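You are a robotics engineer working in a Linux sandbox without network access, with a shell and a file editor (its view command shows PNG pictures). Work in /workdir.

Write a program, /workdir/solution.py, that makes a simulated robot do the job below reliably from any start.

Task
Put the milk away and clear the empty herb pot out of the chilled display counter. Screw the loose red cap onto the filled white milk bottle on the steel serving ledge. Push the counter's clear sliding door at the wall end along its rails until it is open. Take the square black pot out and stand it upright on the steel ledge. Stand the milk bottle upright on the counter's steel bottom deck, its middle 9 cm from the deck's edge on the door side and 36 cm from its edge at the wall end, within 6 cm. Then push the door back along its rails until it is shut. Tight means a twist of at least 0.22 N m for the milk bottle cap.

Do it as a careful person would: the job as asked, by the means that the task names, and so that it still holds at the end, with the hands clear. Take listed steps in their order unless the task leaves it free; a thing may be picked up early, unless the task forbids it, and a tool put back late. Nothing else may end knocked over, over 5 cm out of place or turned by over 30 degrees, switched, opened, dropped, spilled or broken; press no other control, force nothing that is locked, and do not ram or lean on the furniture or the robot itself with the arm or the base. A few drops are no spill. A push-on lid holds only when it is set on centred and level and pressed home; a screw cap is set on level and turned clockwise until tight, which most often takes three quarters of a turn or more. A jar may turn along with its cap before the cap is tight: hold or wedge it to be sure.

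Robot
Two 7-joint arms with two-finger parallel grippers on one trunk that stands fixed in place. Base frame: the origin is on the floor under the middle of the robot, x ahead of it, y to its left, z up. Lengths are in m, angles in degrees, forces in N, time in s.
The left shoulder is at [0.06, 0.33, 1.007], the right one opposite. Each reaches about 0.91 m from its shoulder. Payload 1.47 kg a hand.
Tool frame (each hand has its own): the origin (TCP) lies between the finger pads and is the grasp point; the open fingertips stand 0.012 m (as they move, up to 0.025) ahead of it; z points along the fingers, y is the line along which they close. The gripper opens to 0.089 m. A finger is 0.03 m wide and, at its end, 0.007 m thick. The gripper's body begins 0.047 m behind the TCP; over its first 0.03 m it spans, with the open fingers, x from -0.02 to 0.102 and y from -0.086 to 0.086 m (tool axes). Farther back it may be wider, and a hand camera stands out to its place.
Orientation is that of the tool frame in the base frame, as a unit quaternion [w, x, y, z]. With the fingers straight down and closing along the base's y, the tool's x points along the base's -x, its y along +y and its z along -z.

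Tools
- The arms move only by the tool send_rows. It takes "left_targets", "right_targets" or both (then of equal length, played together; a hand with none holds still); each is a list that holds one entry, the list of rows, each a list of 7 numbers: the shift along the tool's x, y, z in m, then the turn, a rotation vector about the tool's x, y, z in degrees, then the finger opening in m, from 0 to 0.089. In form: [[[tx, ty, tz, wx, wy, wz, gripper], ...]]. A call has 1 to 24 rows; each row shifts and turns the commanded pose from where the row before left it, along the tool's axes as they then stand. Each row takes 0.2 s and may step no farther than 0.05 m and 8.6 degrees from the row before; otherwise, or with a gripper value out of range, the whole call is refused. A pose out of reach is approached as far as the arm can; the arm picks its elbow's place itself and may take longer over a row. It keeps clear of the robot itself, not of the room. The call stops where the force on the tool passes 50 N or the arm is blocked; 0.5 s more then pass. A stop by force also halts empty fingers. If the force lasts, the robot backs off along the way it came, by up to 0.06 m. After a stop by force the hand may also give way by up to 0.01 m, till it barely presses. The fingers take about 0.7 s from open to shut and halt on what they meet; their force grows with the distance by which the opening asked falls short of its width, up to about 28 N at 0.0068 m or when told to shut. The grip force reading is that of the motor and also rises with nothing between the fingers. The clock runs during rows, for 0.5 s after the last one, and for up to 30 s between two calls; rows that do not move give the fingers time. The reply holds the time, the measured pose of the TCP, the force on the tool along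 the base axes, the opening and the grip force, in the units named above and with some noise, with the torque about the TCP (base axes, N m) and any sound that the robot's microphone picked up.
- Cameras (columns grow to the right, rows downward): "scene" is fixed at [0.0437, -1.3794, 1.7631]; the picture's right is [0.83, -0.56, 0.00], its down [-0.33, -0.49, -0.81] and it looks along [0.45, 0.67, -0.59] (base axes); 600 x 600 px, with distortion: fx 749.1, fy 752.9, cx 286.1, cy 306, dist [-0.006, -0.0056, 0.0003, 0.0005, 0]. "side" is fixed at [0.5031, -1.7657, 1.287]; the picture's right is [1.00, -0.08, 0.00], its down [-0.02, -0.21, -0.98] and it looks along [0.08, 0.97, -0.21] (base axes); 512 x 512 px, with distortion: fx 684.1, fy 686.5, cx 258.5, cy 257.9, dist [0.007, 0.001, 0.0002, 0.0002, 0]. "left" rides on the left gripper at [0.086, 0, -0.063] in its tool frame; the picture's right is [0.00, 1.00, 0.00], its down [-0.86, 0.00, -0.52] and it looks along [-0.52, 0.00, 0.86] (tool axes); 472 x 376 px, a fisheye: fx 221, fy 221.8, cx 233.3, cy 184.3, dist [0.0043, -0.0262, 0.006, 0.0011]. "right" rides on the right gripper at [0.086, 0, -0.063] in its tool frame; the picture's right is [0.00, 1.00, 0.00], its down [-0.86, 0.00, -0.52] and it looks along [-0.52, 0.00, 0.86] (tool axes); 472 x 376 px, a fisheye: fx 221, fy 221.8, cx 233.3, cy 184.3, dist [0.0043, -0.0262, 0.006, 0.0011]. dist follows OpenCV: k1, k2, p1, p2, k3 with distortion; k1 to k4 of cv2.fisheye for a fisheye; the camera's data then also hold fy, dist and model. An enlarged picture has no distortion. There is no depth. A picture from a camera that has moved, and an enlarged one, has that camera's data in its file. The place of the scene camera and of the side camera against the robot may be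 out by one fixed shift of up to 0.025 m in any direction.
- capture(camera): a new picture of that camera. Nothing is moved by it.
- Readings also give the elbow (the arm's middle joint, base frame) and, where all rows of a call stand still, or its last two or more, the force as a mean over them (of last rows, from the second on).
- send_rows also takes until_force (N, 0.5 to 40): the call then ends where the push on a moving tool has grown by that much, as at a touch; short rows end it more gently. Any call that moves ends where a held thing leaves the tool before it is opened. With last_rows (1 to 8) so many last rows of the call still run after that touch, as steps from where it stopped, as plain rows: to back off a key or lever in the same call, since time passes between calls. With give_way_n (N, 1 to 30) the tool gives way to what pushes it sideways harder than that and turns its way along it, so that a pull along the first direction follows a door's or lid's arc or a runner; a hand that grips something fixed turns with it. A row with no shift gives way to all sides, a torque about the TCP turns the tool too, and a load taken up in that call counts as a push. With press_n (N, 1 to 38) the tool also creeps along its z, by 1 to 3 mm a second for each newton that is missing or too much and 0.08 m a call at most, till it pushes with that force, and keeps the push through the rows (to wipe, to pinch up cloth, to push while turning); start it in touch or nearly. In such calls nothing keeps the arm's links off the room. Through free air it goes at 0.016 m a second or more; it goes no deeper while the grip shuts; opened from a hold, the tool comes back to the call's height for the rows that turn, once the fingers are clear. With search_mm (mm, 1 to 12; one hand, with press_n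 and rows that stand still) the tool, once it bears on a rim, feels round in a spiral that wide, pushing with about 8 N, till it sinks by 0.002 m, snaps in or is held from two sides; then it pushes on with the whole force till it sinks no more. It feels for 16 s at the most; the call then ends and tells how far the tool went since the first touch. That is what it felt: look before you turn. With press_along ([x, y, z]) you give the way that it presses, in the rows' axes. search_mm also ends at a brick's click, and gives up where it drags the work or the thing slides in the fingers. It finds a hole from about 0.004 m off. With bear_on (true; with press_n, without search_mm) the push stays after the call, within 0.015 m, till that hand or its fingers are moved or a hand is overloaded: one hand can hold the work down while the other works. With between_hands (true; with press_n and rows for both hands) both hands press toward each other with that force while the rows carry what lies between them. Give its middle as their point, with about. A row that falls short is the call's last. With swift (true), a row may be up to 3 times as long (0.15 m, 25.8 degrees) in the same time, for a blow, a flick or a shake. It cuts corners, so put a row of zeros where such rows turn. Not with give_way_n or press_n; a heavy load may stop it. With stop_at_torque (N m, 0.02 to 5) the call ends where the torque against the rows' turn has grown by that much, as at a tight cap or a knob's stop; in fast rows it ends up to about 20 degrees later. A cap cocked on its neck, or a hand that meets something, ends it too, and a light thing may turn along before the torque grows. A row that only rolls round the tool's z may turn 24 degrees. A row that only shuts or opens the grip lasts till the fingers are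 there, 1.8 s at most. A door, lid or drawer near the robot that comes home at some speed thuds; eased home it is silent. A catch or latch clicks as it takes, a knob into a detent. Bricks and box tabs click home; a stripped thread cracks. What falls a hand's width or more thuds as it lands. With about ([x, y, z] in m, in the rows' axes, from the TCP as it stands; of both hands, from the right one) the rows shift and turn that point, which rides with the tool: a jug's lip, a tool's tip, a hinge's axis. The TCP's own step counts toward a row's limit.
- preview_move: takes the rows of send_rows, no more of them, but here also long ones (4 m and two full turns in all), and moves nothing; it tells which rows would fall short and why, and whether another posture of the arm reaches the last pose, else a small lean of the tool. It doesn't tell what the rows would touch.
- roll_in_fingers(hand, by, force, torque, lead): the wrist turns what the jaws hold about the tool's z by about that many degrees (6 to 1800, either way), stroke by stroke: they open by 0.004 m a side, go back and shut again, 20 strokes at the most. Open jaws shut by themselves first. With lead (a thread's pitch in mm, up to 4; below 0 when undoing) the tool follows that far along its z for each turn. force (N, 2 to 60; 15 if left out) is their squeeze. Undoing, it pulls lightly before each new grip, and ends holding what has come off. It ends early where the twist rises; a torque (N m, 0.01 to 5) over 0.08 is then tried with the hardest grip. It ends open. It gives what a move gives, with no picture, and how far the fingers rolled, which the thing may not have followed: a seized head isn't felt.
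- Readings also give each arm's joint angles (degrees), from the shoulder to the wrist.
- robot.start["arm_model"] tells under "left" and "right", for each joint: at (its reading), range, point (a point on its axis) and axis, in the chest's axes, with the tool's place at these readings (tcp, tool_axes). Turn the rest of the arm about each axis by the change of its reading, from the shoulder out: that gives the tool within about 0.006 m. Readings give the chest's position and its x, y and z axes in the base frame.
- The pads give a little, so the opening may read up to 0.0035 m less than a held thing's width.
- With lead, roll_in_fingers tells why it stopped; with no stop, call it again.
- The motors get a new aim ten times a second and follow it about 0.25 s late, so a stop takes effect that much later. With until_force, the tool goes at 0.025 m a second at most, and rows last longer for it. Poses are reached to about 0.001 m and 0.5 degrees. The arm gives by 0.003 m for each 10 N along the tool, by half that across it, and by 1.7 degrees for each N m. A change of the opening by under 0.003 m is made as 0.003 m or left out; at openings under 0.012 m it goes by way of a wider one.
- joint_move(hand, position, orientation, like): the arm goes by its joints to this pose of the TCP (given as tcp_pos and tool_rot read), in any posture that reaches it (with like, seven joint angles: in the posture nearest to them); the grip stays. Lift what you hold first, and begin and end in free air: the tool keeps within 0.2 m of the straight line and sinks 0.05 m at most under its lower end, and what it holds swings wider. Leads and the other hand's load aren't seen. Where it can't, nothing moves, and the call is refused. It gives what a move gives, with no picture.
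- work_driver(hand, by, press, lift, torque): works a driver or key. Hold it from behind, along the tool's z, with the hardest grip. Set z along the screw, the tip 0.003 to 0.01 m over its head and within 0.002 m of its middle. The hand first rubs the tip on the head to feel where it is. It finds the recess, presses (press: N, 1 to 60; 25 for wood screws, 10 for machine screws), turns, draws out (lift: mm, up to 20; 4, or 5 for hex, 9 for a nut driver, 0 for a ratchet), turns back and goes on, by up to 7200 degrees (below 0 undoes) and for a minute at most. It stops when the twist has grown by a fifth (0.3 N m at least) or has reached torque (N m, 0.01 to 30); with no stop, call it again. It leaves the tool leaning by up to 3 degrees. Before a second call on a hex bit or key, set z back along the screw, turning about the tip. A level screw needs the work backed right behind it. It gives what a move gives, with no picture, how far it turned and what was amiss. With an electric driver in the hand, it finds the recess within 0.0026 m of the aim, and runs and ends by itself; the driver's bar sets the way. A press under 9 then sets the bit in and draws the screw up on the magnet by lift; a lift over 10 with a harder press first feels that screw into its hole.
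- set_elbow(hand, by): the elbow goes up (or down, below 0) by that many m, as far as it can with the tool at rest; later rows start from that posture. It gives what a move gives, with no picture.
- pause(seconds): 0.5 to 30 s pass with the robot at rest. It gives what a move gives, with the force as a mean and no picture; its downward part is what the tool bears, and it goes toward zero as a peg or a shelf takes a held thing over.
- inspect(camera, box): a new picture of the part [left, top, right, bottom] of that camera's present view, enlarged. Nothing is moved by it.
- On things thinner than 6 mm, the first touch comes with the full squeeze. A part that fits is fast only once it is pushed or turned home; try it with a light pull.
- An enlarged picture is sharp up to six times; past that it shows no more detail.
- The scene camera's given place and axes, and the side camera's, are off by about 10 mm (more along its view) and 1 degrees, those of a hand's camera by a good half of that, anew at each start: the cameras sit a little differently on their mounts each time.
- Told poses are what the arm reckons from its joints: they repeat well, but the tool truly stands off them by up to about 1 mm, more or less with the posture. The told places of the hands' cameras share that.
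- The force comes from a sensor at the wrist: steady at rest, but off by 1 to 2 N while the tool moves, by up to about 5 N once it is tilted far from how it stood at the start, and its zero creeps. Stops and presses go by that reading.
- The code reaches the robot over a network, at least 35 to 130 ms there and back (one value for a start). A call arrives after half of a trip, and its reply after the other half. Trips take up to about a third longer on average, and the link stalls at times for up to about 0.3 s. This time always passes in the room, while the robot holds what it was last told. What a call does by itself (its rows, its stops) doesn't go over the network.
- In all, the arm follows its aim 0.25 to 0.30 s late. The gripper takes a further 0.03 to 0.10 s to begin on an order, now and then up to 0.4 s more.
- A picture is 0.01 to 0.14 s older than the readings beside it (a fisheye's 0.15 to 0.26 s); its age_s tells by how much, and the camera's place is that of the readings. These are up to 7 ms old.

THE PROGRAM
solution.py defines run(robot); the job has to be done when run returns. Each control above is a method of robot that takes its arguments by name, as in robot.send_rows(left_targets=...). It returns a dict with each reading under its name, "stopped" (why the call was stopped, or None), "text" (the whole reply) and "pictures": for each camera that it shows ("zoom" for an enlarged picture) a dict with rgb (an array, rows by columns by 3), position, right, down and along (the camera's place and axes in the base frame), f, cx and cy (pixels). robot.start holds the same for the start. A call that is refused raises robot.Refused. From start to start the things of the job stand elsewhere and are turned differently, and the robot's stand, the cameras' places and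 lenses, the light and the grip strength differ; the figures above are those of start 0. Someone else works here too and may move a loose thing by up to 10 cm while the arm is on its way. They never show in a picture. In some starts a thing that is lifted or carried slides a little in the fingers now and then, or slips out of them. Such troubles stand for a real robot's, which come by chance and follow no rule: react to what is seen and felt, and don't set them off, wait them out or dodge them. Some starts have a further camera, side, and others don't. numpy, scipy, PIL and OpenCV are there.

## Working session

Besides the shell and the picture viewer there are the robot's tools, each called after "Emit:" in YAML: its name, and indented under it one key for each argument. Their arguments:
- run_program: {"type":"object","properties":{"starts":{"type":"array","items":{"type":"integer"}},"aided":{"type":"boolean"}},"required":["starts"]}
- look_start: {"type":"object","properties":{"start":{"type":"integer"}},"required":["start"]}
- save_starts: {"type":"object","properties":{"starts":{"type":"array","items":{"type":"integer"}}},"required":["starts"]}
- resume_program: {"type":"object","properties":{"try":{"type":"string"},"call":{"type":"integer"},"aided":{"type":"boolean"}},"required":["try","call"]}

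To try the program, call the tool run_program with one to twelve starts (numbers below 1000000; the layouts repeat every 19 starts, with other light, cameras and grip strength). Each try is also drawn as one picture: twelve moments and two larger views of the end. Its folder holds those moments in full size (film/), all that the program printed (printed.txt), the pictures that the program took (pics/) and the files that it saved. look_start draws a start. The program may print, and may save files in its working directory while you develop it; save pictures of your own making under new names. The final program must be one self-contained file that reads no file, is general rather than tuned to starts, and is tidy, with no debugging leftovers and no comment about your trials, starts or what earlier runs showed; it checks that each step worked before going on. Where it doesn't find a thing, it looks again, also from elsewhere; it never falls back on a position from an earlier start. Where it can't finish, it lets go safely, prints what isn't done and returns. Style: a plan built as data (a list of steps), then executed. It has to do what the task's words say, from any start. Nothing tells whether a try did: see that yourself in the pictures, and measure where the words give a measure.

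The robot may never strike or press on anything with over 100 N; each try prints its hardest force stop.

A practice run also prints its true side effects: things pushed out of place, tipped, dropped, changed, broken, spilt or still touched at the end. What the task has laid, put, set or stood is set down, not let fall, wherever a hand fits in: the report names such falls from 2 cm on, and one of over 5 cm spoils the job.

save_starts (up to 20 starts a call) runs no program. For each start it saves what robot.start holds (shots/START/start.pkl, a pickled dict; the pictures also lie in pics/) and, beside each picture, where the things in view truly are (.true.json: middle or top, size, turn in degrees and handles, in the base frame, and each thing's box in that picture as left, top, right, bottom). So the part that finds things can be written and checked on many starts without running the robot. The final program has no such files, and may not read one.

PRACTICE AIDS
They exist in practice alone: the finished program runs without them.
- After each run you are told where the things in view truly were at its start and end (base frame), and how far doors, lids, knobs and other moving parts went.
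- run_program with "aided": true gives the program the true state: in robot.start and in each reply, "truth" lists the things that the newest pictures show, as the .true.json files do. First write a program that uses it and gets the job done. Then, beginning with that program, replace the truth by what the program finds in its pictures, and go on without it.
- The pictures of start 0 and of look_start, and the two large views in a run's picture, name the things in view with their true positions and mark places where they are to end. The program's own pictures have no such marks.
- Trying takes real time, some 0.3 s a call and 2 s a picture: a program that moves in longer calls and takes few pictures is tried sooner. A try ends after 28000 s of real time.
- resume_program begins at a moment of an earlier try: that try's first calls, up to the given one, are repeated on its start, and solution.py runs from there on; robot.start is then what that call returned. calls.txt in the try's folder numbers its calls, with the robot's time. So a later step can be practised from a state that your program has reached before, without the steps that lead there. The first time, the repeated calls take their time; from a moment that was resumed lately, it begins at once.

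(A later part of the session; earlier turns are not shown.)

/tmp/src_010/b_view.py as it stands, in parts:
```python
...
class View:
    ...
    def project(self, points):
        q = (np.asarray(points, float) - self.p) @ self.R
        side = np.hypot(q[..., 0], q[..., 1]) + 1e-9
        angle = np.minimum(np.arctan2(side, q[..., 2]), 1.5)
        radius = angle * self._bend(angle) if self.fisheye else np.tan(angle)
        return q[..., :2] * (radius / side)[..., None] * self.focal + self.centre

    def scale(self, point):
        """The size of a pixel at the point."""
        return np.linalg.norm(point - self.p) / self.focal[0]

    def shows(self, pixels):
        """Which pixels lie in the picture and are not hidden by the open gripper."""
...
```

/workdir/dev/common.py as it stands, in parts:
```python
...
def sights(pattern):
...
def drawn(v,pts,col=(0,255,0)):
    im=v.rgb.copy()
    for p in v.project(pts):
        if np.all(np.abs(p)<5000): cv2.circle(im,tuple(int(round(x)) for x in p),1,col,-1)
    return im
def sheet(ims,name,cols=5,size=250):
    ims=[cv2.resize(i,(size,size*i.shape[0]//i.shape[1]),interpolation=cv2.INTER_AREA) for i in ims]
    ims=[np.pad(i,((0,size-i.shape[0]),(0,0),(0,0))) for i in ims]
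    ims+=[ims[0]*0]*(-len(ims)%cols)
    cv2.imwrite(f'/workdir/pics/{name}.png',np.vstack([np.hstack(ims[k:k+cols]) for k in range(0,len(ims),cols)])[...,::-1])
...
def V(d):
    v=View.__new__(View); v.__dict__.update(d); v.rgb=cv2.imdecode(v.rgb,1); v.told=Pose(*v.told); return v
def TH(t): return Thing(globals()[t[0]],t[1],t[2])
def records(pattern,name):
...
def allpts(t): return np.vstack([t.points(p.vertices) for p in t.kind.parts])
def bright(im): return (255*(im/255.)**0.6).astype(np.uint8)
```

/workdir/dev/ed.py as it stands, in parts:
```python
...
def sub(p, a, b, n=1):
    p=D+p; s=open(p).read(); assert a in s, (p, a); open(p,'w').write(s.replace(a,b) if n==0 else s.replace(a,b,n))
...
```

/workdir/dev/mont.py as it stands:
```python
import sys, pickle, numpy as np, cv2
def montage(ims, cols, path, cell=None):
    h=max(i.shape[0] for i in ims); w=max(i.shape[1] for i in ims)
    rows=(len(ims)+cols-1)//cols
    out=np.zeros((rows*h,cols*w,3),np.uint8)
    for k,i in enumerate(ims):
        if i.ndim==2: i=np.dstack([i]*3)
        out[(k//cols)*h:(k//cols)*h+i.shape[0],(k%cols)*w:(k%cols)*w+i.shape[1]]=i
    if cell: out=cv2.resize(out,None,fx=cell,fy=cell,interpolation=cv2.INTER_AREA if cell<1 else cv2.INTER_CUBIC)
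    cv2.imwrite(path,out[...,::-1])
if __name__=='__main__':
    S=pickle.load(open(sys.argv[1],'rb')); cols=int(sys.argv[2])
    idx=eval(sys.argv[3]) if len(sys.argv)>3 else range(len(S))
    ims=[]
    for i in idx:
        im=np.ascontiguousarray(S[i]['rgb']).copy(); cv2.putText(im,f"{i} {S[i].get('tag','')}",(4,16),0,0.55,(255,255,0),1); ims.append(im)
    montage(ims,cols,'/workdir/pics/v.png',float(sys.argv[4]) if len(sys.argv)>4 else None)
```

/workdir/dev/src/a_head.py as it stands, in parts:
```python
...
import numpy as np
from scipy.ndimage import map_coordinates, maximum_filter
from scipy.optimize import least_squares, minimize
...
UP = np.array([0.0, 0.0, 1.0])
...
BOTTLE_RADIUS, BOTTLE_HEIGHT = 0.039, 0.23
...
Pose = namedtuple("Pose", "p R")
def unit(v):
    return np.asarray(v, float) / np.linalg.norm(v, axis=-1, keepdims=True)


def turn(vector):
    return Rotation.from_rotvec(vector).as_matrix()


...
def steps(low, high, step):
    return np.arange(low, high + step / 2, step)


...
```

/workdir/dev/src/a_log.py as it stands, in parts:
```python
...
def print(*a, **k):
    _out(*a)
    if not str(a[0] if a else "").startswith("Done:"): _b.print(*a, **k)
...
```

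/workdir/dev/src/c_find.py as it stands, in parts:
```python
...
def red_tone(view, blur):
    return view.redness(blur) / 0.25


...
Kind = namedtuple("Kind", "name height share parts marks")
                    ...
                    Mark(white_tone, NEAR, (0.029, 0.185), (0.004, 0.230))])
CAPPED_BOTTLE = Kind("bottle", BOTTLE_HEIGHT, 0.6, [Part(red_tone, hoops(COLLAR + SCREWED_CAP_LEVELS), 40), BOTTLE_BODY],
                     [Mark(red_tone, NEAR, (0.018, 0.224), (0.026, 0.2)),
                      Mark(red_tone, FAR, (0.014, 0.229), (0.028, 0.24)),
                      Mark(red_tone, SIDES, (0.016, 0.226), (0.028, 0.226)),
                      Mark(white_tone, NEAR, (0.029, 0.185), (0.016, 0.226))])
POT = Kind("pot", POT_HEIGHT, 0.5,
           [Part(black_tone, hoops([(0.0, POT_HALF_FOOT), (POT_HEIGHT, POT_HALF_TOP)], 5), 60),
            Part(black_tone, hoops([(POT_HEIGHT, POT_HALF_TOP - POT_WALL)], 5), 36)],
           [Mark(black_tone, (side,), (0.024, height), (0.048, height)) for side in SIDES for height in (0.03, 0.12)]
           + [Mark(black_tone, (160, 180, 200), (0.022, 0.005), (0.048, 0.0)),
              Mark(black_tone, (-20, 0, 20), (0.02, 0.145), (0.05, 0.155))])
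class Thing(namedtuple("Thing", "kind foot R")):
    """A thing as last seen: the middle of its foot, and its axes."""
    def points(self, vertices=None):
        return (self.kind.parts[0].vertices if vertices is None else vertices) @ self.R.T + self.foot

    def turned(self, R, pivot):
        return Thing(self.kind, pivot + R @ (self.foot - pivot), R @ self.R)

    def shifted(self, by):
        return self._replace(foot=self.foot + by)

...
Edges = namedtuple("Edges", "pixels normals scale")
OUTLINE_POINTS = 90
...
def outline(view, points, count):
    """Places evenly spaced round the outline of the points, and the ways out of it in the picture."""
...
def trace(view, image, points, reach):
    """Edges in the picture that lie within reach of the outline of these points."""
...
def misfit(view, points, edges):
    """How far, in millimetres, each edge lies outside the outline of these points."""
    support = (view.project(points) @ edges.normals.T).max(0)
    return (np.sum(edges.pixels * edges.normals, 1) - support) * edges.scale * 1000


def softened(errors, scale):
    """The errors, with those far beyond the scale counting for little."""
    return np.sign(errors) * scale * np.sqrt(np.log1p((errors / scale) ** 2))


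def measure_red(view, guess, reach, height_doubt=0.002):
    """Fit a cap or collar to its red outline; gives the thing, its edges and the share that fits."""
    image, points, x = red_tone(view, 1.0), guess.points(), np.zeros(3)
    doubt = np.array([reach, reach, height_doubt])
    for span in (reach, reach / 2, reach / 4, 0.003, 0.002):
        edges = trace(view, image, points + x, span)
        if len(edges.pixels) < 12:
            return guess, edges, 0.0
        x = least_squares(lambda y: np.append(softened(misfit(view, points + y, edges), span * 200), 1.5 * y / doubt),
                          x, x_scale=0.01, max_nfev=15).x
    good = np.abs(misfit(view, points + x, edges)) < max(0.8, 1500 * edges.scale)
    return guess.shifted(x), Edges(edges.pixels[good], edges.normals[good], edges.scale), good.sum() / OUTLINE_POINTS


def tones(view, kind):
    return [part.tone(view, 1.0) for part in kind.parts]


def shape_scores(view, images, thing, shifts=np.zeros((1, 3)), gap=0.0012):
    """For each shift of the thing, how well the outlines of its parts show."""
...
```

```bash
cd /workdir/dev; cat > t29.py <<'E'
from common import *
ims=[]
for r in ('105','106','101'):
    S=[s for s in records('015_start'+r,'sights') if s['found'].kind is CAPPED_BOTTLE]
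    for s in S[:4]:
        v=s['view']; d=v.p-s['guess'].foot
        print(r,round(s['share'],2),'dist',round(np.hypot(*d[:2]),3),'h',round(d[2],3),np.round((s['found'].foot-s['guess'].foot)*1000,1))
        ims.append(drawn(v,s['guess'].points()))
sheet(ims,'v',4,300)
E
python t29.py; sed -n '/def sight/,/def search/p' /tmp/src_010/i_job.py; sed -n '/^def measure_red/,/^def /p' /tmp/src_010/c_find.py
```

```text
105 0.77 dist 0.215 h 0.257 [-2.6  7.9 -2.2]
105 1.0 dist 0.221 h 0.429 [-0.8 -5.2 -0.4]
105 0.96 dist 0.214 h 0.292 [-1.7 -1.6 -1.5]
105 0.9 dist 0.123 h 0.227 [29.7  2.5 -2.2]
106 0.63 dist 0.221 h 0.269 [-0.4  5.  -0.2]
106 0.96 dist 0.204 h 0.279 [-1.8  1.8  1.7]
106 0.53 dist 0.114 h 0.213 [ 1.9 -1.8 -0.5]
106 0.48 dist 0.223 h 0.213 [ 6.4 -8.8 -0. ]
101 0.63 dist 0.201 h 0.251 [-1.5 -1.  -0.4]
101 1.0 dist 0.214 h 0.298 [ 2.  -2.3  1.8]
101 0.92 dist 0.124 h 0.234 [-0.2 -1.4  1.2]
101 1.0 dist 0.203 h 0.308 [ 2.3  1.2 -0.1]
    def sight(self, hand, guess, reach):
        """The thing as measured in an enlarged picture of where it should be, or None."""
        view = self.body.zoom(hand, vertices(guess))
        if view is None:
            return None
        if guess.kind is POT:
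            thing, share = measure_pot(view, guess, 1.5 * reach)
        else:
            thing, edges, share = measure_red(view, guess, reach)
        LOG(*KEEP(view, guess, thing, share))
        LOG("sight", hand, guess.kind.name, round(share, 2), np.round(self.room.counter.to_local(thing.foot), 4), round(thing.yaw), CHECK(thing))
        if share < guess.kind.share or abs(thing.foot[2] - guess.foot[2]) > 0.008:
            return None
        thing = thing._replace(foot=at_height(thing.foot, guess.foot[2]))
        if guess.kind is not POT:
            self.sightings.append((view, thing, edges))
        return thing

    def look(self, hand, kind):
        """Look for a thing from where the hand is, first at its last place; notes and gives it, or None."""
        thing = self.room.things.get(kind.name)
        thing = thing and self.sight(hand, thing._replace(kind=kind), 0.012)
        if thing is None:
            view = self.body.picture(hand)
            guesses = sorted((found for feet in self.room.floors(kind) for found in spot(view, kind, feet)),
                             key=lambda found: -found[0])
            thing = next(filter(None, (self.sight(hand, guess, 0.018) for _, guess in guesses[:3])), None)
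        if thing:
            self.room.things[kind.name] = thing
        return thing

    def find(self, kind, hands=()):
        """Look for a thing with these hands where they are, then from one viewpoint after another."""
        for hand in hands:
            if self.look(hand, kind):
                return self.room.things[kind.name]
        free = [hand for hand in HANDS if hand not in self.holds]
        for foot, heading in self.room.lookouts(kind):
            headings = [(self.room.counter.yaw + heading + aside, abs(aside) / 40) for aside in (0, -20, 20, -45, 45)]
            route = self.view_from(free, vertices(Thing(kind, foot, 0.0)), headings, 0.36 if kind is POT else 0.3)
            if route and self.look(route.hand, kind):
                return self.room.things[kind.name]
        raise Trouble(f"the {kind.name} is not to be seen standing anywhere")

    # ---- taking hold

    def reach(self, choice, name, eye):
        """Bring the open fingers round the thing, looking at it before each stretch."""
        hand, planned = choice.route.hand, self.room.things[name]
        self.begin(choice)
        passed = []
        for key in choice.route.keys[1:3]:
            thing = self.look(eye, planned.kind)
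            if thing is None or np.linalg.norm(thing.foot - planned.foot) > 0.012 or (
                    thing.kind is POT and abs(wrapped(thing.yaw - planned.yaw, 90)) > 15):
                return passed, False
            passed.insert(0, self.body.pose(hand))
            if self.body.creep(hand, shifted(key, thing.foot - planned.foot), 4.5):
                return passed, False
        return passed, True

    def pick(self, name, plan, eye=None):
        """Take hold of a thing by the route that plan() gives; returns the hand and its way back."""
        for _ in range(ATTEMPTS + 2):
            choice = plan()
            if choice is None:
                raise Trouble(f"there is no way to get at the {name}")
            LOG("pick", name, choice.route.hand, "heading", round(wrapped(heading_of(choice.route.keys[2].R[:, 2]) - self.room.counter.yaw)), "dip", round(math.degrees(math.asin(np.clip(-choice.route.keys[2].R[2, 2], -1, 1)))), "clearance", round(choice.clearance, 3), "cost", round(choice.cost, 2), np.degrees(choice.trail[-1]).round().astype(int).tolist())
            hand, before = choice.route.hand, self.room.things[name]
            way_back, there = self.reach(choice, name, eye or hand)
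            if there:
                self.body.grip(hand, 0.0)
                if self.grips(hand, name):
                    self.holds[hand] = Hold(name, [self.body.pose(hand)])
                    LOG(*HELD(self, hand))
                    return hand, way_back
                self.body.grip(hand, choice.route.opening)
            self.body.glide(hand, way_back)
            if there or way_back or self.room.things[name] is before:
                self.find(before.kind, [eye or hand])
        raise Trouble(f"the {name} cannot be gripped")

    def grips(self, hand, name):
        low, high = GRIP_WIDTHS[name]
        return low < self.body.width(hand) < high

    def release(self, hand, way_back, opening=WIDE_OPEN):
        self.body.grip(hand, opening)
        self.holds.pop(hand, None)
        self.body.glide(hand, way_back)

    # ---- carrying

    def bear(self, hand, keys, pace=0.022):
        """Move what the hand holds through the poses; gives whether it is still held, unhindered."""
        for key in keys:
            if self.body.glide(hand, [key], pace) or not self.grips(hand, self.holds[hand].name):
                LOG(*HELD(self, hand))
                return False
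            LOG(*HELD(self, hand))
            self.holds[hand].way.append(key)
        return True

    def set_down(self, hand, key):
        """Lower the held thing until its support is felt."""
        for _ in range(ATTEMPTS):
            before = self.body.force(hand)[2]
            touched = self.body.creep(hand, shifted(key, -0.006 * UP), 4.0, pace=0.002)
            if not touched or self.body.force(hand)[2] - before > 1.5 or self.body.pose(hand).p[2] < key.p[2] + 0.003:
                return

    def clear_paths(self, thing, paths, without=()):
        """Those of the paths on which the thing itself touches nothing, dearer where it comes close."""
        counter = self.room.counter
        solids = self.room.solids([thing.kind.name, "ledge", "rail", "deck", *without])
        places = {name: counter.to_local(other.foot) for name, other in self.room.things.items() if name not in without}
        measured = [(feet, cost, path_gaps(thing, feet, solids)) for feet, cost in paths(counter, thing.kind.name, places)]
        return [(feet, cost + 4 * np.mean(np.maximum(0, 1 - gap / AMPLE)))
                for feet, cost, gap in measured if gap.min() > min(0.012, gap[0] - 0.003, gap[-1] - 0.008)]

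    def plan_transfer(self, name, paths, without=()):
        """A good pair of a route to the thing and a route on with it, or None."""
        thing, ignored = self.room.things[name], [name, *without]
        paths = self.clear_paths(thing, paths, without)
        if not paths:
            return None
        best, best_cost = None, np.inf
        for pick in self.choose(GRASPS[name](thing, self.room.counter), ignored):
            hand, posture = pick.route.hand, pick.trail[-1]
            if pick.cost + min(cost for _, cost in paths) > best_cost - 0.7:
                break
            routes = carries(hand, self.body.arms[hand], pick.route.keys[-1], posture, thing, paths, pick.cost)
            for carry in self.choose([route for route in routes if route.cost < best_cost], ignored)[:1]:
                if carry.cost < best_cost:
                    best, best_cost = (pick, carry), carry.cost
        return best

    def make_room(self, name, choices):
        """Move a thing along the ledge, out of the way of these routes; gives whether that could be done."""
        solids = [solid for choice in choices for posture in choice.trail[::2]
                  for solid in arm_solids(self.body.arms[choice.route.hand], posture, choice.route.opening)]
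        carried = choices[-1].route.note

        def paths(counter, name, places):
            if carried and carried.kind is POT:
                places = {**places, "pot": counter.to_local(carried.foot)}
            return [(feet, cost) for feet, cost in paths_along_ledge(counter, name, places)
                    if path_gaps(self.room.things[name], feet[-1:], solids)[-1] > 0.045]

        return self.plan_transfer(name, paths) and self.transfer(name, paths)

    def with_room(self, plan, hindrance):
        """The first of the routes that plan(without) gives; a thing that hinders them much is moved first."""
        choices = plan(())
        if hindrance and (not choices or choices[-1].cost > 2.0):
            freer = plan((hindrance,))
            if freer and (not choices or freer[-1].cost < choices[-1].cost - 1.3):
                LOG("make room", choices and choices[-1].cost, freer[-1].cost)
                if self.make_room(hindrance, freer):
                    choices = plan(())
        return choices[0] if choices else None

    def transfer(self, name, paths, hindrance=None):
        """Pick a thing up, stand it at the end of one of its paths and look at it there."""
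        hand, way_back = self.pick(name, lambda: self.with_room(
            lambda without: self.plan_transfer(name, paths, without), hindrance))
        thing = self.room.things[name]
        choices = self.choose(carries(hand, self.body.arms[hand], self.body.pose(hand), self.body.posture(hand),
                                      thing, self.clear_paths(thing, paths)))
        if not choices:
            self.release(hand, way_back)
            return thing
        _, *way, placed, before, away = choices[0].route.keys
        LOG("carry", name, "to", np.round(self.room.counter.to_local(choices[0].route.note.foot), 3), "clearance", round(choices[0].clearance, 3), "cost", round(choices[0].cost, 2), np.degrees(choices[0].trail[-1]).round().astype(int).tolist())
        if self.bear(hand, way):
            self.set_down(hand, placed)
            self.release(hand, [before, away])
            self.room.things[name] = choices[0].route.note
        else:
            self.let_go(hand)
        return self.find(thing.kind, [hand])

    def let_go(self, hand):
        """Take what the hand still holds back to where it stood, open the fingers and draw back."""
        hold = self.holds[hand]
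        if self.grips(hand, hold.name) and len(hold.way) > 1:
            self.bear(hand, hold.way[:0:-1])
            if self.grips(hand, hold.name):
                self.set_down(hand, hold.way[0])
        here = self.body.pose(hand)
        self.release(hand, [backed(here, 0.075), shifted(backed(here, 0.1), 0.05 * UP)])


def measure_red(view, guess, reach, height_doubt=0.002):
    """Fit a cap or collar to its red outline; gives the thing, its edges and the share that fits."""
    image, points, x = red_tone(view, 1.0), vertices(guess), np.zeros(3)
    doubt = np.array([reach, reach, height_doubt])
    for span in (reach, reach / 2, reach / 4, 0.003, 0.002):
        edges = trace(view, image, points + x, span)
        if len(edges.pixels) < 12:
            return guess, edges, 0.0
        x = least_squares(lambda y: np.append(softened(misfit(view, points + y, edges), span * 200), 1.5 * y / doubt),
                          x, x_scale=0.01, max_nfev=15).x
    good = np.abs(misfit(view, points + x, edges)) < max(0.8, 1500 * edges.scale)
    return (guess._replace(foot=guess.foot + x),
            Edges(edges.pixels[good], edges.normals[good], edges.scale), good.sum() / OUTLINE_POINTS)


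def measure_pot(view, guess, reach):
```

View /workdir/pics/v.png

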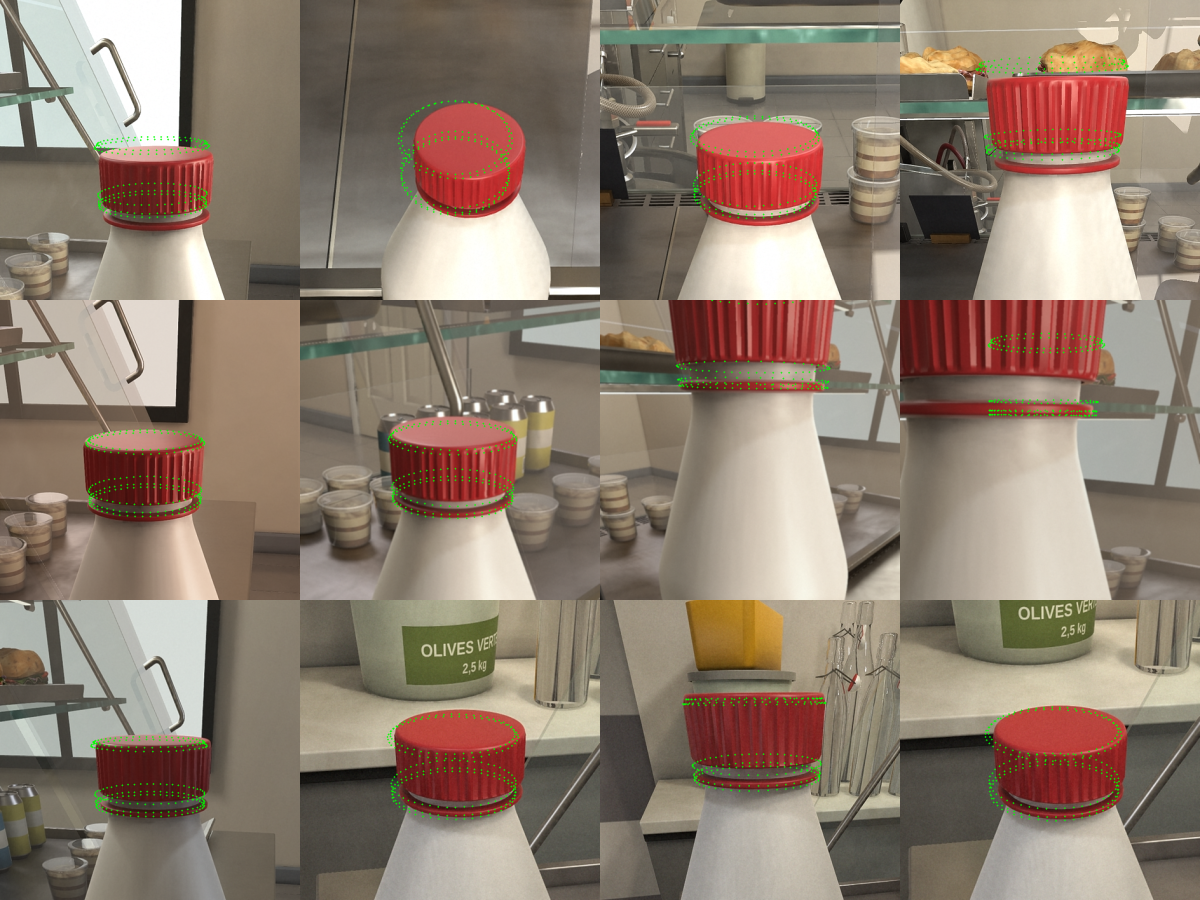

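```bash
cd /workdir/dev; cat > t30.py <<'E'
from common import *
S=[(s['view'],Thing(s['kind'],np.array(s['guess'][0] if isinstance(s['guess'],tuple) else s['guess']),np.eye(3)),s['foot'],s['run']) for s in sights('010*') if s['kind'] is CAPPED_BOTTLE] if 0 else []
o=sights('010*'); print(o[0].keys(), type(o[0].get('guess')))
for r in ('101','102','103','105','106','107','108'):
    R=[s for s in records('015_start'+r,'sights') if s['found'].kind is CAPPED_BOTTLE]
    print(r,len(R))
E
python t30.py; ls ../runs/015_start105; grep -n "milk bottle" ../runs/015_start105/*.txt | head
```

```text
dict_keys(['view', 'kind', 'guess', 'found', 'share', 'true', 'run', 'cal', 'foot']) <class 'tuple'>
101 8
102 5
103 5
105 97
106 181
107 3
108 8
calls.txt
film
film.png
held.pkl
log.txt
pics
printed.txt
sights.pkl
solution.py
../runs/015_start105/log.txt:100:Done: screw the cap onto the milk bottle
```

```bash
cd /workdir/dev; cat > t30.py <<'E'
from common import *
from scipy.ndimage import grey_closing
def m2(view, guess, reach, close=0.005, height_doubt=0.002):
    points, x = guess.points(), np.zeros(3)
    image = red_tone(view, 1.0)
    if close:
        k=1+2*int(close/2/view.scale(points.mean(0)))
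        image = cv2.morphologyEx(image, cv2.MORPH_CLOSE, cv2.getStructuringElement(cv2.MORPH_ELLIPSE,(k,k)))
    doubt = np.array([reach, reach, height_doubt])
    for span in (reach, reach / 2, reach / 4, 0.003, 0.002):
        edges = trace(view, image, points + x, span)
        if len(edges.pixels) < 12:
            return guess, edges, 0.0
        x = least_squares(lambda y: np.append(softened(misfit(view, points + y, edges), span * 200), 1.5 * y / doubt),
                          x, x_scale=0.01, max_nfev=15).x
    good = np.abs(misfit(view, points + x, edges)) < max(0.8, 1500 * edges.scale)
    shown = view.shows(view.project(outline(view, points + x, OUTLINE_POINTS)[0])).sum()
    return guess.shifted(x), None, good.sum() / max(shown, 0.6*OUTLINE_POINTS)
S=[(s['view'],s['foot'],s['run']) for s in sights('010*') if s['kind'] is CAPPED_BOTTLE]
for r,n in (('105',10),('106',10)):
    R=[s for s in records('015_start'+r,'sights') if s['found'].kind is CAPPED_BOTTLE]
    S+=[(s['view'],R[1]['found'].foot*[1,1,0]+[0,0,.71],r) for s in R[:n]]
rng=np.random.default_rng(0)
for close in (0,0.004,0.006,0.009):
  rows=[]
  for v,foot,run in S:
    for k in range(3):
        g=Thing(CAPPED_BOTTLE,foot+np.append(rng.uniform(-.006,.006,2),0),np.eye(3))
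        t,_,sh=m2(v,g,0.012,close)
        d=v.p-foot
        rows.append((np.hypot(*d[:2]),np.linalg.norm((t.foot-foot)[:2])*1000,sh,(t.foot-foot)[2]*1000))
  rows=np.array(rows); near=rows[:,0]<0.15
  for nm,m in (('near',near),('far',~near)):
    print(close,nm,m.sum(),'err',np.percentile(rows[m,1],[50,90,97,100]).round(1),'share',np.percentile(rows[m,2],[0,3,10,50]).round(2),'dz',np.percentile(rows[m,3],[0,50,100]).round(1))
E
python t30.py
```

```text
0 near 99 err [ 4.4 26.7 28.1 29.5] share [0.51 0.63 0.7  0.9 ] dz [-3.4 -0.3  1.8]
0 far 120 err [ 4.6  5.4  5.7 12.3] share [0.34 0.63 0.93 0.97] dz [-2.5  0.5  3.1]
0.004 near 99 err [ 3.8  4.9  5.3 29.3] share [0.57 0.57 0.72 0.92] dz [-4.3 -0.4  1.7]
0.004 far 120 err [4.6 5.4 5.7 6. ] share [0.67 0.89 0.94 0.97] dz [-2.5  0.5  3. ]
0.006 near 99 err [3.8 4.8 5.2 6.9] share [0.57 0.59 0.73 0.92] dz [-4.4 -0.4  1.7]
0.006 far 120 err [4.5 5.3 5.6 6.1] share [0.67 0.91 0.96 0.98] dz [-2.5  0.4  3. ]
0.009 near 99 err [3.8 4.9 5.3 6.4] share [0.56 0.59 0.71 0.91] dz [-4.4 -0.4  1.8]
0.009 far 120 err [4.4 5.4 5.6 5.9] share [0.68 0.9  0.96 0.98] dz [-2.5  0.4  3. ]
```

```bash
cd /workdir; ls runs | sed 's/_start.*//' | uniq -c | tr '\n' ' '; grep -n -B12 -A32 "SLID" runs/015_start107/log.txt | cut -c1-230 | head -80
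```

```text
      1 002       1 003       1 004       1 006       1 007       1 008       6 009      12 010       1 011       1 012       4 013       3 014       8 015 131-   # sight left pot 0.9 [ 0.2866 -0.2442  0.755 ] yaw -16 tilt 0 
132-     178.6 l send_ n13 until_f=4.5 p[0.6866 0.1585 0.9011] F[0.1 -1.1 0.1] T[0.11 0.03 0.13] w0.0888 q[43 34 -42 120 -43 -35 50] 
133-     181.6 l send_ n12 until_f=4.5 p[0.7207 0.1471 0.8537] F[0.1 -1.3 -0.1] T[0.11 0.0 0.17] w0.0888 q[39 46 -39 111 -39 -36 51] 
134-   # sight left pot 0.72 [ 0.2858 -0.2459  0.755 ] yaw -10 tilt 0 
135-     185.6 l send_ n15 until_f=4.5 p[0.7732 0.127 0.812] F[0.0 -1.0 0.1] T[0.09 0.02 0.13] w0.0888 q[31 56 -31 93 -40 -32 54] 
136-     187.2 l send_ n3  p[0.7737 0.1273 0.8122] F[0.1 -1.1 0.2] T[0.09 0.0 0.16] w0.0677 q[31 56 -31 93 -40 -32 54] 
137-   # carry pot to [ 0.065 -0.11   0.71 ] clearance 0.035 cost 0.65 [87, 29, -122, 144, -88, -67, 64]
138-     189.3 l send_ n2  p[0.7733 0.1267 0.8218] F[0.2 -1.1 -1.2] T[0.11 0.03 0.13] w0.0677 q[31 55 -31 94 -41 -31 54] 
139-   # marks [273, 211] 0.92/0.92 d-0 a0
140-   # HELD pot at [ 0.285 -0.247  0.69 ]
141-     191.7 l send_ n6  p[0.7183 0.1234 0.8439] F[-0.2 -1.2 -1.0] T[0.1 0.05 0.14] w0.0681 q[41 47 -38 110 -38 -37 51] 
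142-   # marks [273, 211] 0.28/0.20 d33 a-26
143:   # SLID pot at [ 0.23  -0.25   0.712]
144-   # carry pot to [ 0.25  -0.241  0.68 ] clearance 0.035 cost 0.67 [89, 52, -49, 140, 48, -52, 23]
145-     194.5 l send_ n7  p[0.7178 0.1238 0.9254] F[-0.2 -0.8 -1.2] T[0.08 0.04 0.1] w0.0681 q[36 34 -34 109 -54 -27 59] 
146-   # marks [325, 204] 0.84/0.84 d-1 a0
147-   # HELD pot at [ 0.206 -0.241  0.76 ]
148-     197.2 l send_ n7  p[0.6818 0.1374 0.9247] F[0.7 -1.2 -1.0] T[0.08 0.16 0.15] w0.0681 q[51 52 -46 123 -8 -68 36] 
149-   # marks [325, 204] 0.67/0.67 d-0 a0
150-   # HELD pot at [ 0.207 -0.241  0.763]
151-     199.7 l send_ n6  p[0.7227 0.1324 0.9246] F[0.5 -1.3 -0.6] T[0.03 0.23 0.21] w0.0681 q[66 60 -49 113 34 -42 25] 
152-   # marks [325, 204] 0.68/0.68 d-0 a0
153-   # HELD pot at [ 0.249 -0.24   0.763]
154-     202.4 l send_ n7  p[0.724 0.1305 0.8522] F[0.5 -1.5 -0.8] T[0.03 0.2 0.24] w0.0681 q[64 72 -46 107 40 -45 28] 
155-   # marks [325, 204] 0.66/0.66 d-0 a0
156-   # HELD pot at [ 0.251 -0.242  0.69 ]
157-     206.1 l send_ n12 until_f=4.0 p[0.7236 0.1314 0.8319] F[-0.2 -1.4 1.5] T[0.07 0.13 0.24] w0.0681 q[64 75 -45 105 42 -45 28] 
158-     207.5 l send_ n3  p[0.7232 0.1316 0.8303] F[0.3 -1.4 0.6] T[0.03 0.12 0.23] w0.0888 q[63 74 -45 106 41 -45 28] 
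159-     209.1 l send_ n5  p[0.6493 0.1274 0.8527] F[0.3 -1.2 0.4] T[0.04 0.08 0.21] w0.0888 q[73 66 -44 122 44 -51 28] 
160-     210.8 l send_ n6  p[0.5703 0.1213 0.9171] F[0.1 -1.4 0.6] T[0.04 0.11 0.23] w0.0888 q[87 50 -47 140 48 -53 22] 
161-   # sight left pot 0.23 [ 0.2333 -0.2631  0.755 ] yaw 21 tilt 0 
162-   # spot pot []
163-   # spot pot [0.66 0.28]
164-   # sight left pot 0.31 [ 0.2126 -0.2661  0.755 ] yaw -13 tilt 0 
165-   # sight left pot 0.26 [ 0.2287 -0.2625  0.755 ] yaw 2 tilt 0 
166-     214.3 l joint n0  p[0.5717 0.1624 0.9292] F[-0.3 -1.2 0.2] T[0.08 0.03 0.18] w0.0888 q[78 29 -37 134 73 -41 -22] off-like 1 
167-     215.9 l joint n0  p[0.5512 0.1323 0.9601] F[-0.3 -0.9 0.0] T[0.09 -0.02 0.12] w0.0888 q[69 9 -27 128 96 -28 -64] off-like 2 
168-     216.9 l send_ n2  p[0.5504 0.1327 0.9599] F[-0.3 -0.9 -0.1] T[0.1 -0.03 0.12] w0.0888 q[69 9 -27 128 96 -28 -64] 
169-   # sight left pot 0.32 [ 0.2445 -0.262   0.755 ] yaw -4 tilt 0 
170-   # spot pot []
171-   # spot pot [0.97 0.73 0.39 0.26]
172-   # sight left pot 0.38 [ 0.2303 -0.2626  0.755 ] yaw 0 tilt 0 
173-   # sight left pot 0.37 [ 0.2305 -0.2629  0.755 ] yaw -2 tilt 0 
174-   # sight left pot 0.17 [ 0.5526 -0.067   0.755 ] yaw 9 tilt 0 
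175-     220.7 l joint n0  p[0.6307 0.1036 0.9599] F[0.0 -1.6 0.6] T[0.16 0.07 0.19] w0.0888 q[50 24 -14 103 117 -26 -89] off-like 3 
```

```bash
cd /workdir; grep -h "HELD pot\|SLID pot\|held pot" runs/0{07,08,09,10,11,12}*/log.txt 2>/dev/null | grep -v "tilt [0-3]\b" | cut -c1-200 | head -20; cat dev/exp/slide.py
```

```text
   # HELD pot [-45   0  10] tilt 4 at [ 0.23  -0.177  0.817]
   # HELD pot [-45   1  10] tilt 4 at [ 0.09  -0.178  0.818]
   # HELD pot [-45   1  10] tilt 4 at [ 0.081 -0.177  0.791]
   # HELD pot [-45   0   9] tilt 4 at [ 0.07  -0.178  0.791]
   # HELD pot [-38  -1  55] tilt 37 at [ 0.123 -0.074  0.813]
   # HELD pot [-22  -1  70] tilt 55 at [ 0.124 -0.064  0.801]
   # HELD pot [-20  -1  70] tilt 56 at [ 0.115 -0.063  0.802]
def slides(job, name):
    import pickle
    body, room = job.body, job.room
    thing = job.find(POT) if name == "pot" else job.find(CAPPED_BOTTLE)
    hand, back = job.pick(name, lambda: (job.plan_transfer(name, paths_down) or [None])[0])
    here = body.pose(hand); hold = job.held(hand); nominal = job.holds[hand]
    base = body.picture(hand); marks = top_marks(base, hold); data = []
    for up, pitch in ((0.005, 0), (0.01, 0), (0.02, 0), (0.03, 0), (0.0, 10), (0.01, 20), (0.0, 35), (0.01, -7)):
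        if name == "pot" and up > 0.021: continue
        body.grip(hand, WIDE_OPEN)
        side = here.R[:, 1] * np.sign(here.R[2, 0] + 1e-6)
        key = Pose(here.p + up * UP, turn(math.radians(-pitch) * side) @ here.R)
        if body.creep(hand, key, 5): print("touch"); continue
        body.grip(hand, 0.0); view = body.picture(hand); before = job.held(hand)
        got = slid(view, before, marks, body.pose(hand))
        print(name, up, pitch, got and (np.round((got.foot - hold.foot) * 1000).astype(int), round(got.tilt)))
        data.append(dict(view=_packed(view), before=_plain(before), tool=tuple(body.pose(hand)), up=up, pitch=pitch))
    pickle.dump(dict(base=_packed(base), hold=_plain(hold), data=data), open("slides_%s.pkl" % name, "wb"))
    body.grip(hand, WIDE_OPEN); body.glide(hand, [here]); job.release(hand, back)
PLAN = PLAN[:4] + [Step("slides", slides, ("bottle",)), PLAN[4], Step("slides", slides, ("pot",))] + PLAN[5:]
```

```bash
cd /workdir/dev; cat > /tmp/e.py <<'E'
import sys; sys.path.insert(0,'/workdir/dev')
from ed import *
sub('c_find.py','''    doubt = np.array([reach, reach, height_doubt])
''','''    if guess.kind is CAPPED_BOTTLE:
        gap = 1 + 2 * int(0.004 / view.scale(points.mean(0)))
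        image = grey_closing(image, (gap, gap))
    doubt = np.array([reach, reach, 0.002])
''')
sub('c_find.py','reach, height_doubt=0.002):','reach):')
sub('c_find.py','''    return guess.shifted(x), Edges(edges.pixels[good], edges.normals[good], edges.scale), good.sum() / OUTLINE_POINTS
''','''    shown = view.shows(view.project(outline(view, points + x, OUTLINE_POINTS)[0])).sum()
    return (guess.shifted(x), Edges(edges.pixels[good], edges.normals[good], edges.scale),
            good.sum() / max(shown, 0.7 * OUTLINE_POINTS))
''')
sub('c_find.py','Kind("bottle", BOTTLE_HEIGHT, 0.6,','Kind("bottle", BOTTLE_HEIGHT, 0.5,')
sub('a_head.py','import map_coordinates, maximum_filter','import grey_closing, map_coordinates, maximum_filter')
E
python /tmp/e.py; sed -i 's/t,_,sh=m2(v,g,0.012,close)/t,_,sh=measure_red(v,g,0.012)/; s/for close in (0,0.004,0.006,0.009)/for close in (0,)/' t30.py; python t30.py; cat t23.py t24.py
```

```text
0 near 99 err [3.8 5.  5.1 6.2] share [0.48 0.54 0.75 0.92] dz [-4.3 -0.4  1.7]
0 far 120 err [4.3 5.3 5.6 5.8] share [0.69 0.89 0.96 0.99] dz [-2.5  0.4  3. ]
from common import *
import common
H=[h for h in helds(sys.argv[1]) if h['name']!='cap']
for N in (0,):
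  common.NMARKS=N; worst=[]
  for (run,name),g in itertools.groupby(H,lambda h:(h['run'],h['name'])):
    row=[]; common.LOG=lambda *a:row.append(a[2])
    for h in g:
        if len(h['way'])==1 and np.linalg.norm(h['way'][0].p-h['tool'].p)<0.002 and h['thing'][0][2]>0.7 and name=='bottle' and h['tool'].p[2]<0.81: continue
        kind=POT if name=='pot' else CAPPED_BOTTLE
        w=h['way'][0]; th=gripped(Thing(kind,h['thing'][0],spin(h['thing'][1])),w); M=h['tool'].R@w.R.T
        first=len(h['way'])==1 and np.linalg.norm(h['way'][0].p-h['tool'].p)<0.002
        th=th.turned(M,w.p).shifted(h['tool'].p-w.p); t=h['true']
        if first: marks=top_marks(h['view'],th); continue
        f=slid(h['view'],th,marks,h['tool'])
        if f: row[-1]+='!'
    if row: 
        if any('!' in r for r in row): print(run[4:],name,len(marks),' | '.join(row))
        else: worst.append(name[0]+min(row))
  print(N,worst)
from common import *
import common
def V(d):
    v=View.__new__(View); v.__dict__.update(d); v.rgb=cv2.imdecode(v.rgb,1); v.told=Pose(*v.told); return v
def T(t): return Thing(getattr(common,t[0]),t[1],t[2])
ims=[]
for f in sorted(glob.glob(f'/workdir/runs/014*/slides_{sys.argv[1]}.pkl')):
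    D=pickle.load(open(f,'rb')); base=V(D['base']); hold=T(D['hold']); marks=top_marks(base,hold); row=[]
    common.LOG=lambda *a:row.append(a[2])
    ims.append(drawn(base,hold.points(np.hstack(marks).mean(0))))
    for d in D['data']:
        v=V(d['view']); got=slid(v,T(d['before']),marks,Pose(*d['tool'])); row[-1]='[%d,%d] '%(d['up']*1000,d['pitch'])+row[-1]+('!' if got else '')
        if (d['up'],d['pitch']) in ((0.02,0),(0.0,10),(0.01,-7)): ims.append(drawn(v,hold.points(np.hstack(marks).mean(0))))
    print(' | '.join(row))
sheet(ims,'v',4,330)
```

```bash
cd /workdir/dev; sed -i 's/Kind("bottle", BOTTLE_HEIGHT, 0.5,/Kind("bottle", BOTTLE_HEIGHT, 0.45,/' src/c_find.py; cat > t31.py <<'E'
from common import *
import common
def fit(view,before,tool,pen=150):
    images=tones(view,POT); fwd=unit(np.cross(UP,tool.R[:,1])); fwd*=np.sign(fwd@(tool.R[:,2]-0.3*tool.R[:,0]*0+1e-9))
    grid=[(f,d) for f in steps(-0.03,0.04,0.002) for d in steps(-0.008,0.04,0.002)]
    shifts=np.array([f*fwd-d*UP for f,d in grid]); angles=steps(-48,48,4)
    sw=[before.turned(turn(math.radians(a)*tool.R[:,1]),tool.p) for a in angles]
    T=np.array([shape_scores(view,images,t,shifts,0.0018) for t in sw])
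    per=T.max(1); T=T-np.abs(angles)[:,None]/pen
    i,j=np.unravel_index(T.argmax(),T.shape)
    return sw[i].shifted(shifts[j]), 'f%.0f d%.0f a%d s%.2f'%(grid[j][0]*1000,grid[j][1]*1000,angles[i],per[i]), per
ims=[]
H=records('015_start107','held')
for h in H[:2]:
    t,s,per=fit(h['view'],h['guess'],h['tool'],400); print(s,per.round(2)[4:-4]); ims+= [bright(h['view'].rgb),bright(drawn(h['view'],allpts(t)))]
for f in sorted(glob.glob(f'/workdir/runs/014*/slides_pot.pkl')):
    D=pickle.load(open(f,'rb')); hold=TH(D['hold']); row=[]
    for d in D['data']:
        v=V(d['view']); t,s,per=fit(v,TH(d['before']),Pose(*d['tool']),400); row.append('[%d,%d] '%(d['up']*1000,d['pitch'])+s+' tilt%d'%t.tilt)
        if (d['up'],d['pitch']) in ((0.02,0),(0.01,20)): ims.append(bright(drawn(v,allpts(t))))
    print(' | '.join(row))
sheet(ims,'v',4,330)
E
time python t31.py
```

```text
f2 d8 a0 s0.65 [0.54 0.54 0.55 0.57 0.58 0.63 0.66 0.65 0.65 0.65 0.65 0.64 0.63 0.61
 0.61 0.56 0.45]
f22 d40 a8 s0.95 [0.71 0.72 0.71 0.69 0.71 0.85 0.88 0.92 0.9  0.92 0.95 0.95 0.95 0.95
 0.88 0.91 0.9 ]
[5,0] f6 d10 a-8 s0.49 tilt8 | [10,0] f8 d18 a-8 s0.56 tilt7 | [20,0] f6 d26 a0 s0.60 tilt0 | [0,10] f6 d4 a-12 s0.44 tilt21 | [10,-7] f8 d18 a-4 s0.61 tilt2
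[5,0] f6 d10 a0 s0.54 tilt0 | [10,0] f4 d12 a-4 s0.55 tilt3 | [20,0] f10 d30 a0 s0.60 tilt0 | [0,10] f12 d10 a-4 s0.52 tilt14 | [10,20] f4 d16 a8 s0.58 tilt12 | [0,35] f8 d10 a-24 s0.44 tilt58 | [10,-7] f20 d24 a8 s0.69 tilt15
[5,0] f4 d6 a8 s0.80 tilt7 | [10,0] f4 d12 a8 s0.84 tilt8 | [20,0] f0 d20 a4 s0.84 tilt3 | [0,10] f4 d2 a-4 s0.83 tilt6 | [10,-7] f4 d10 a12 s0.71 tilt5
real	0m12.090s
user	0m11.974s
sys	0m0.164s
```

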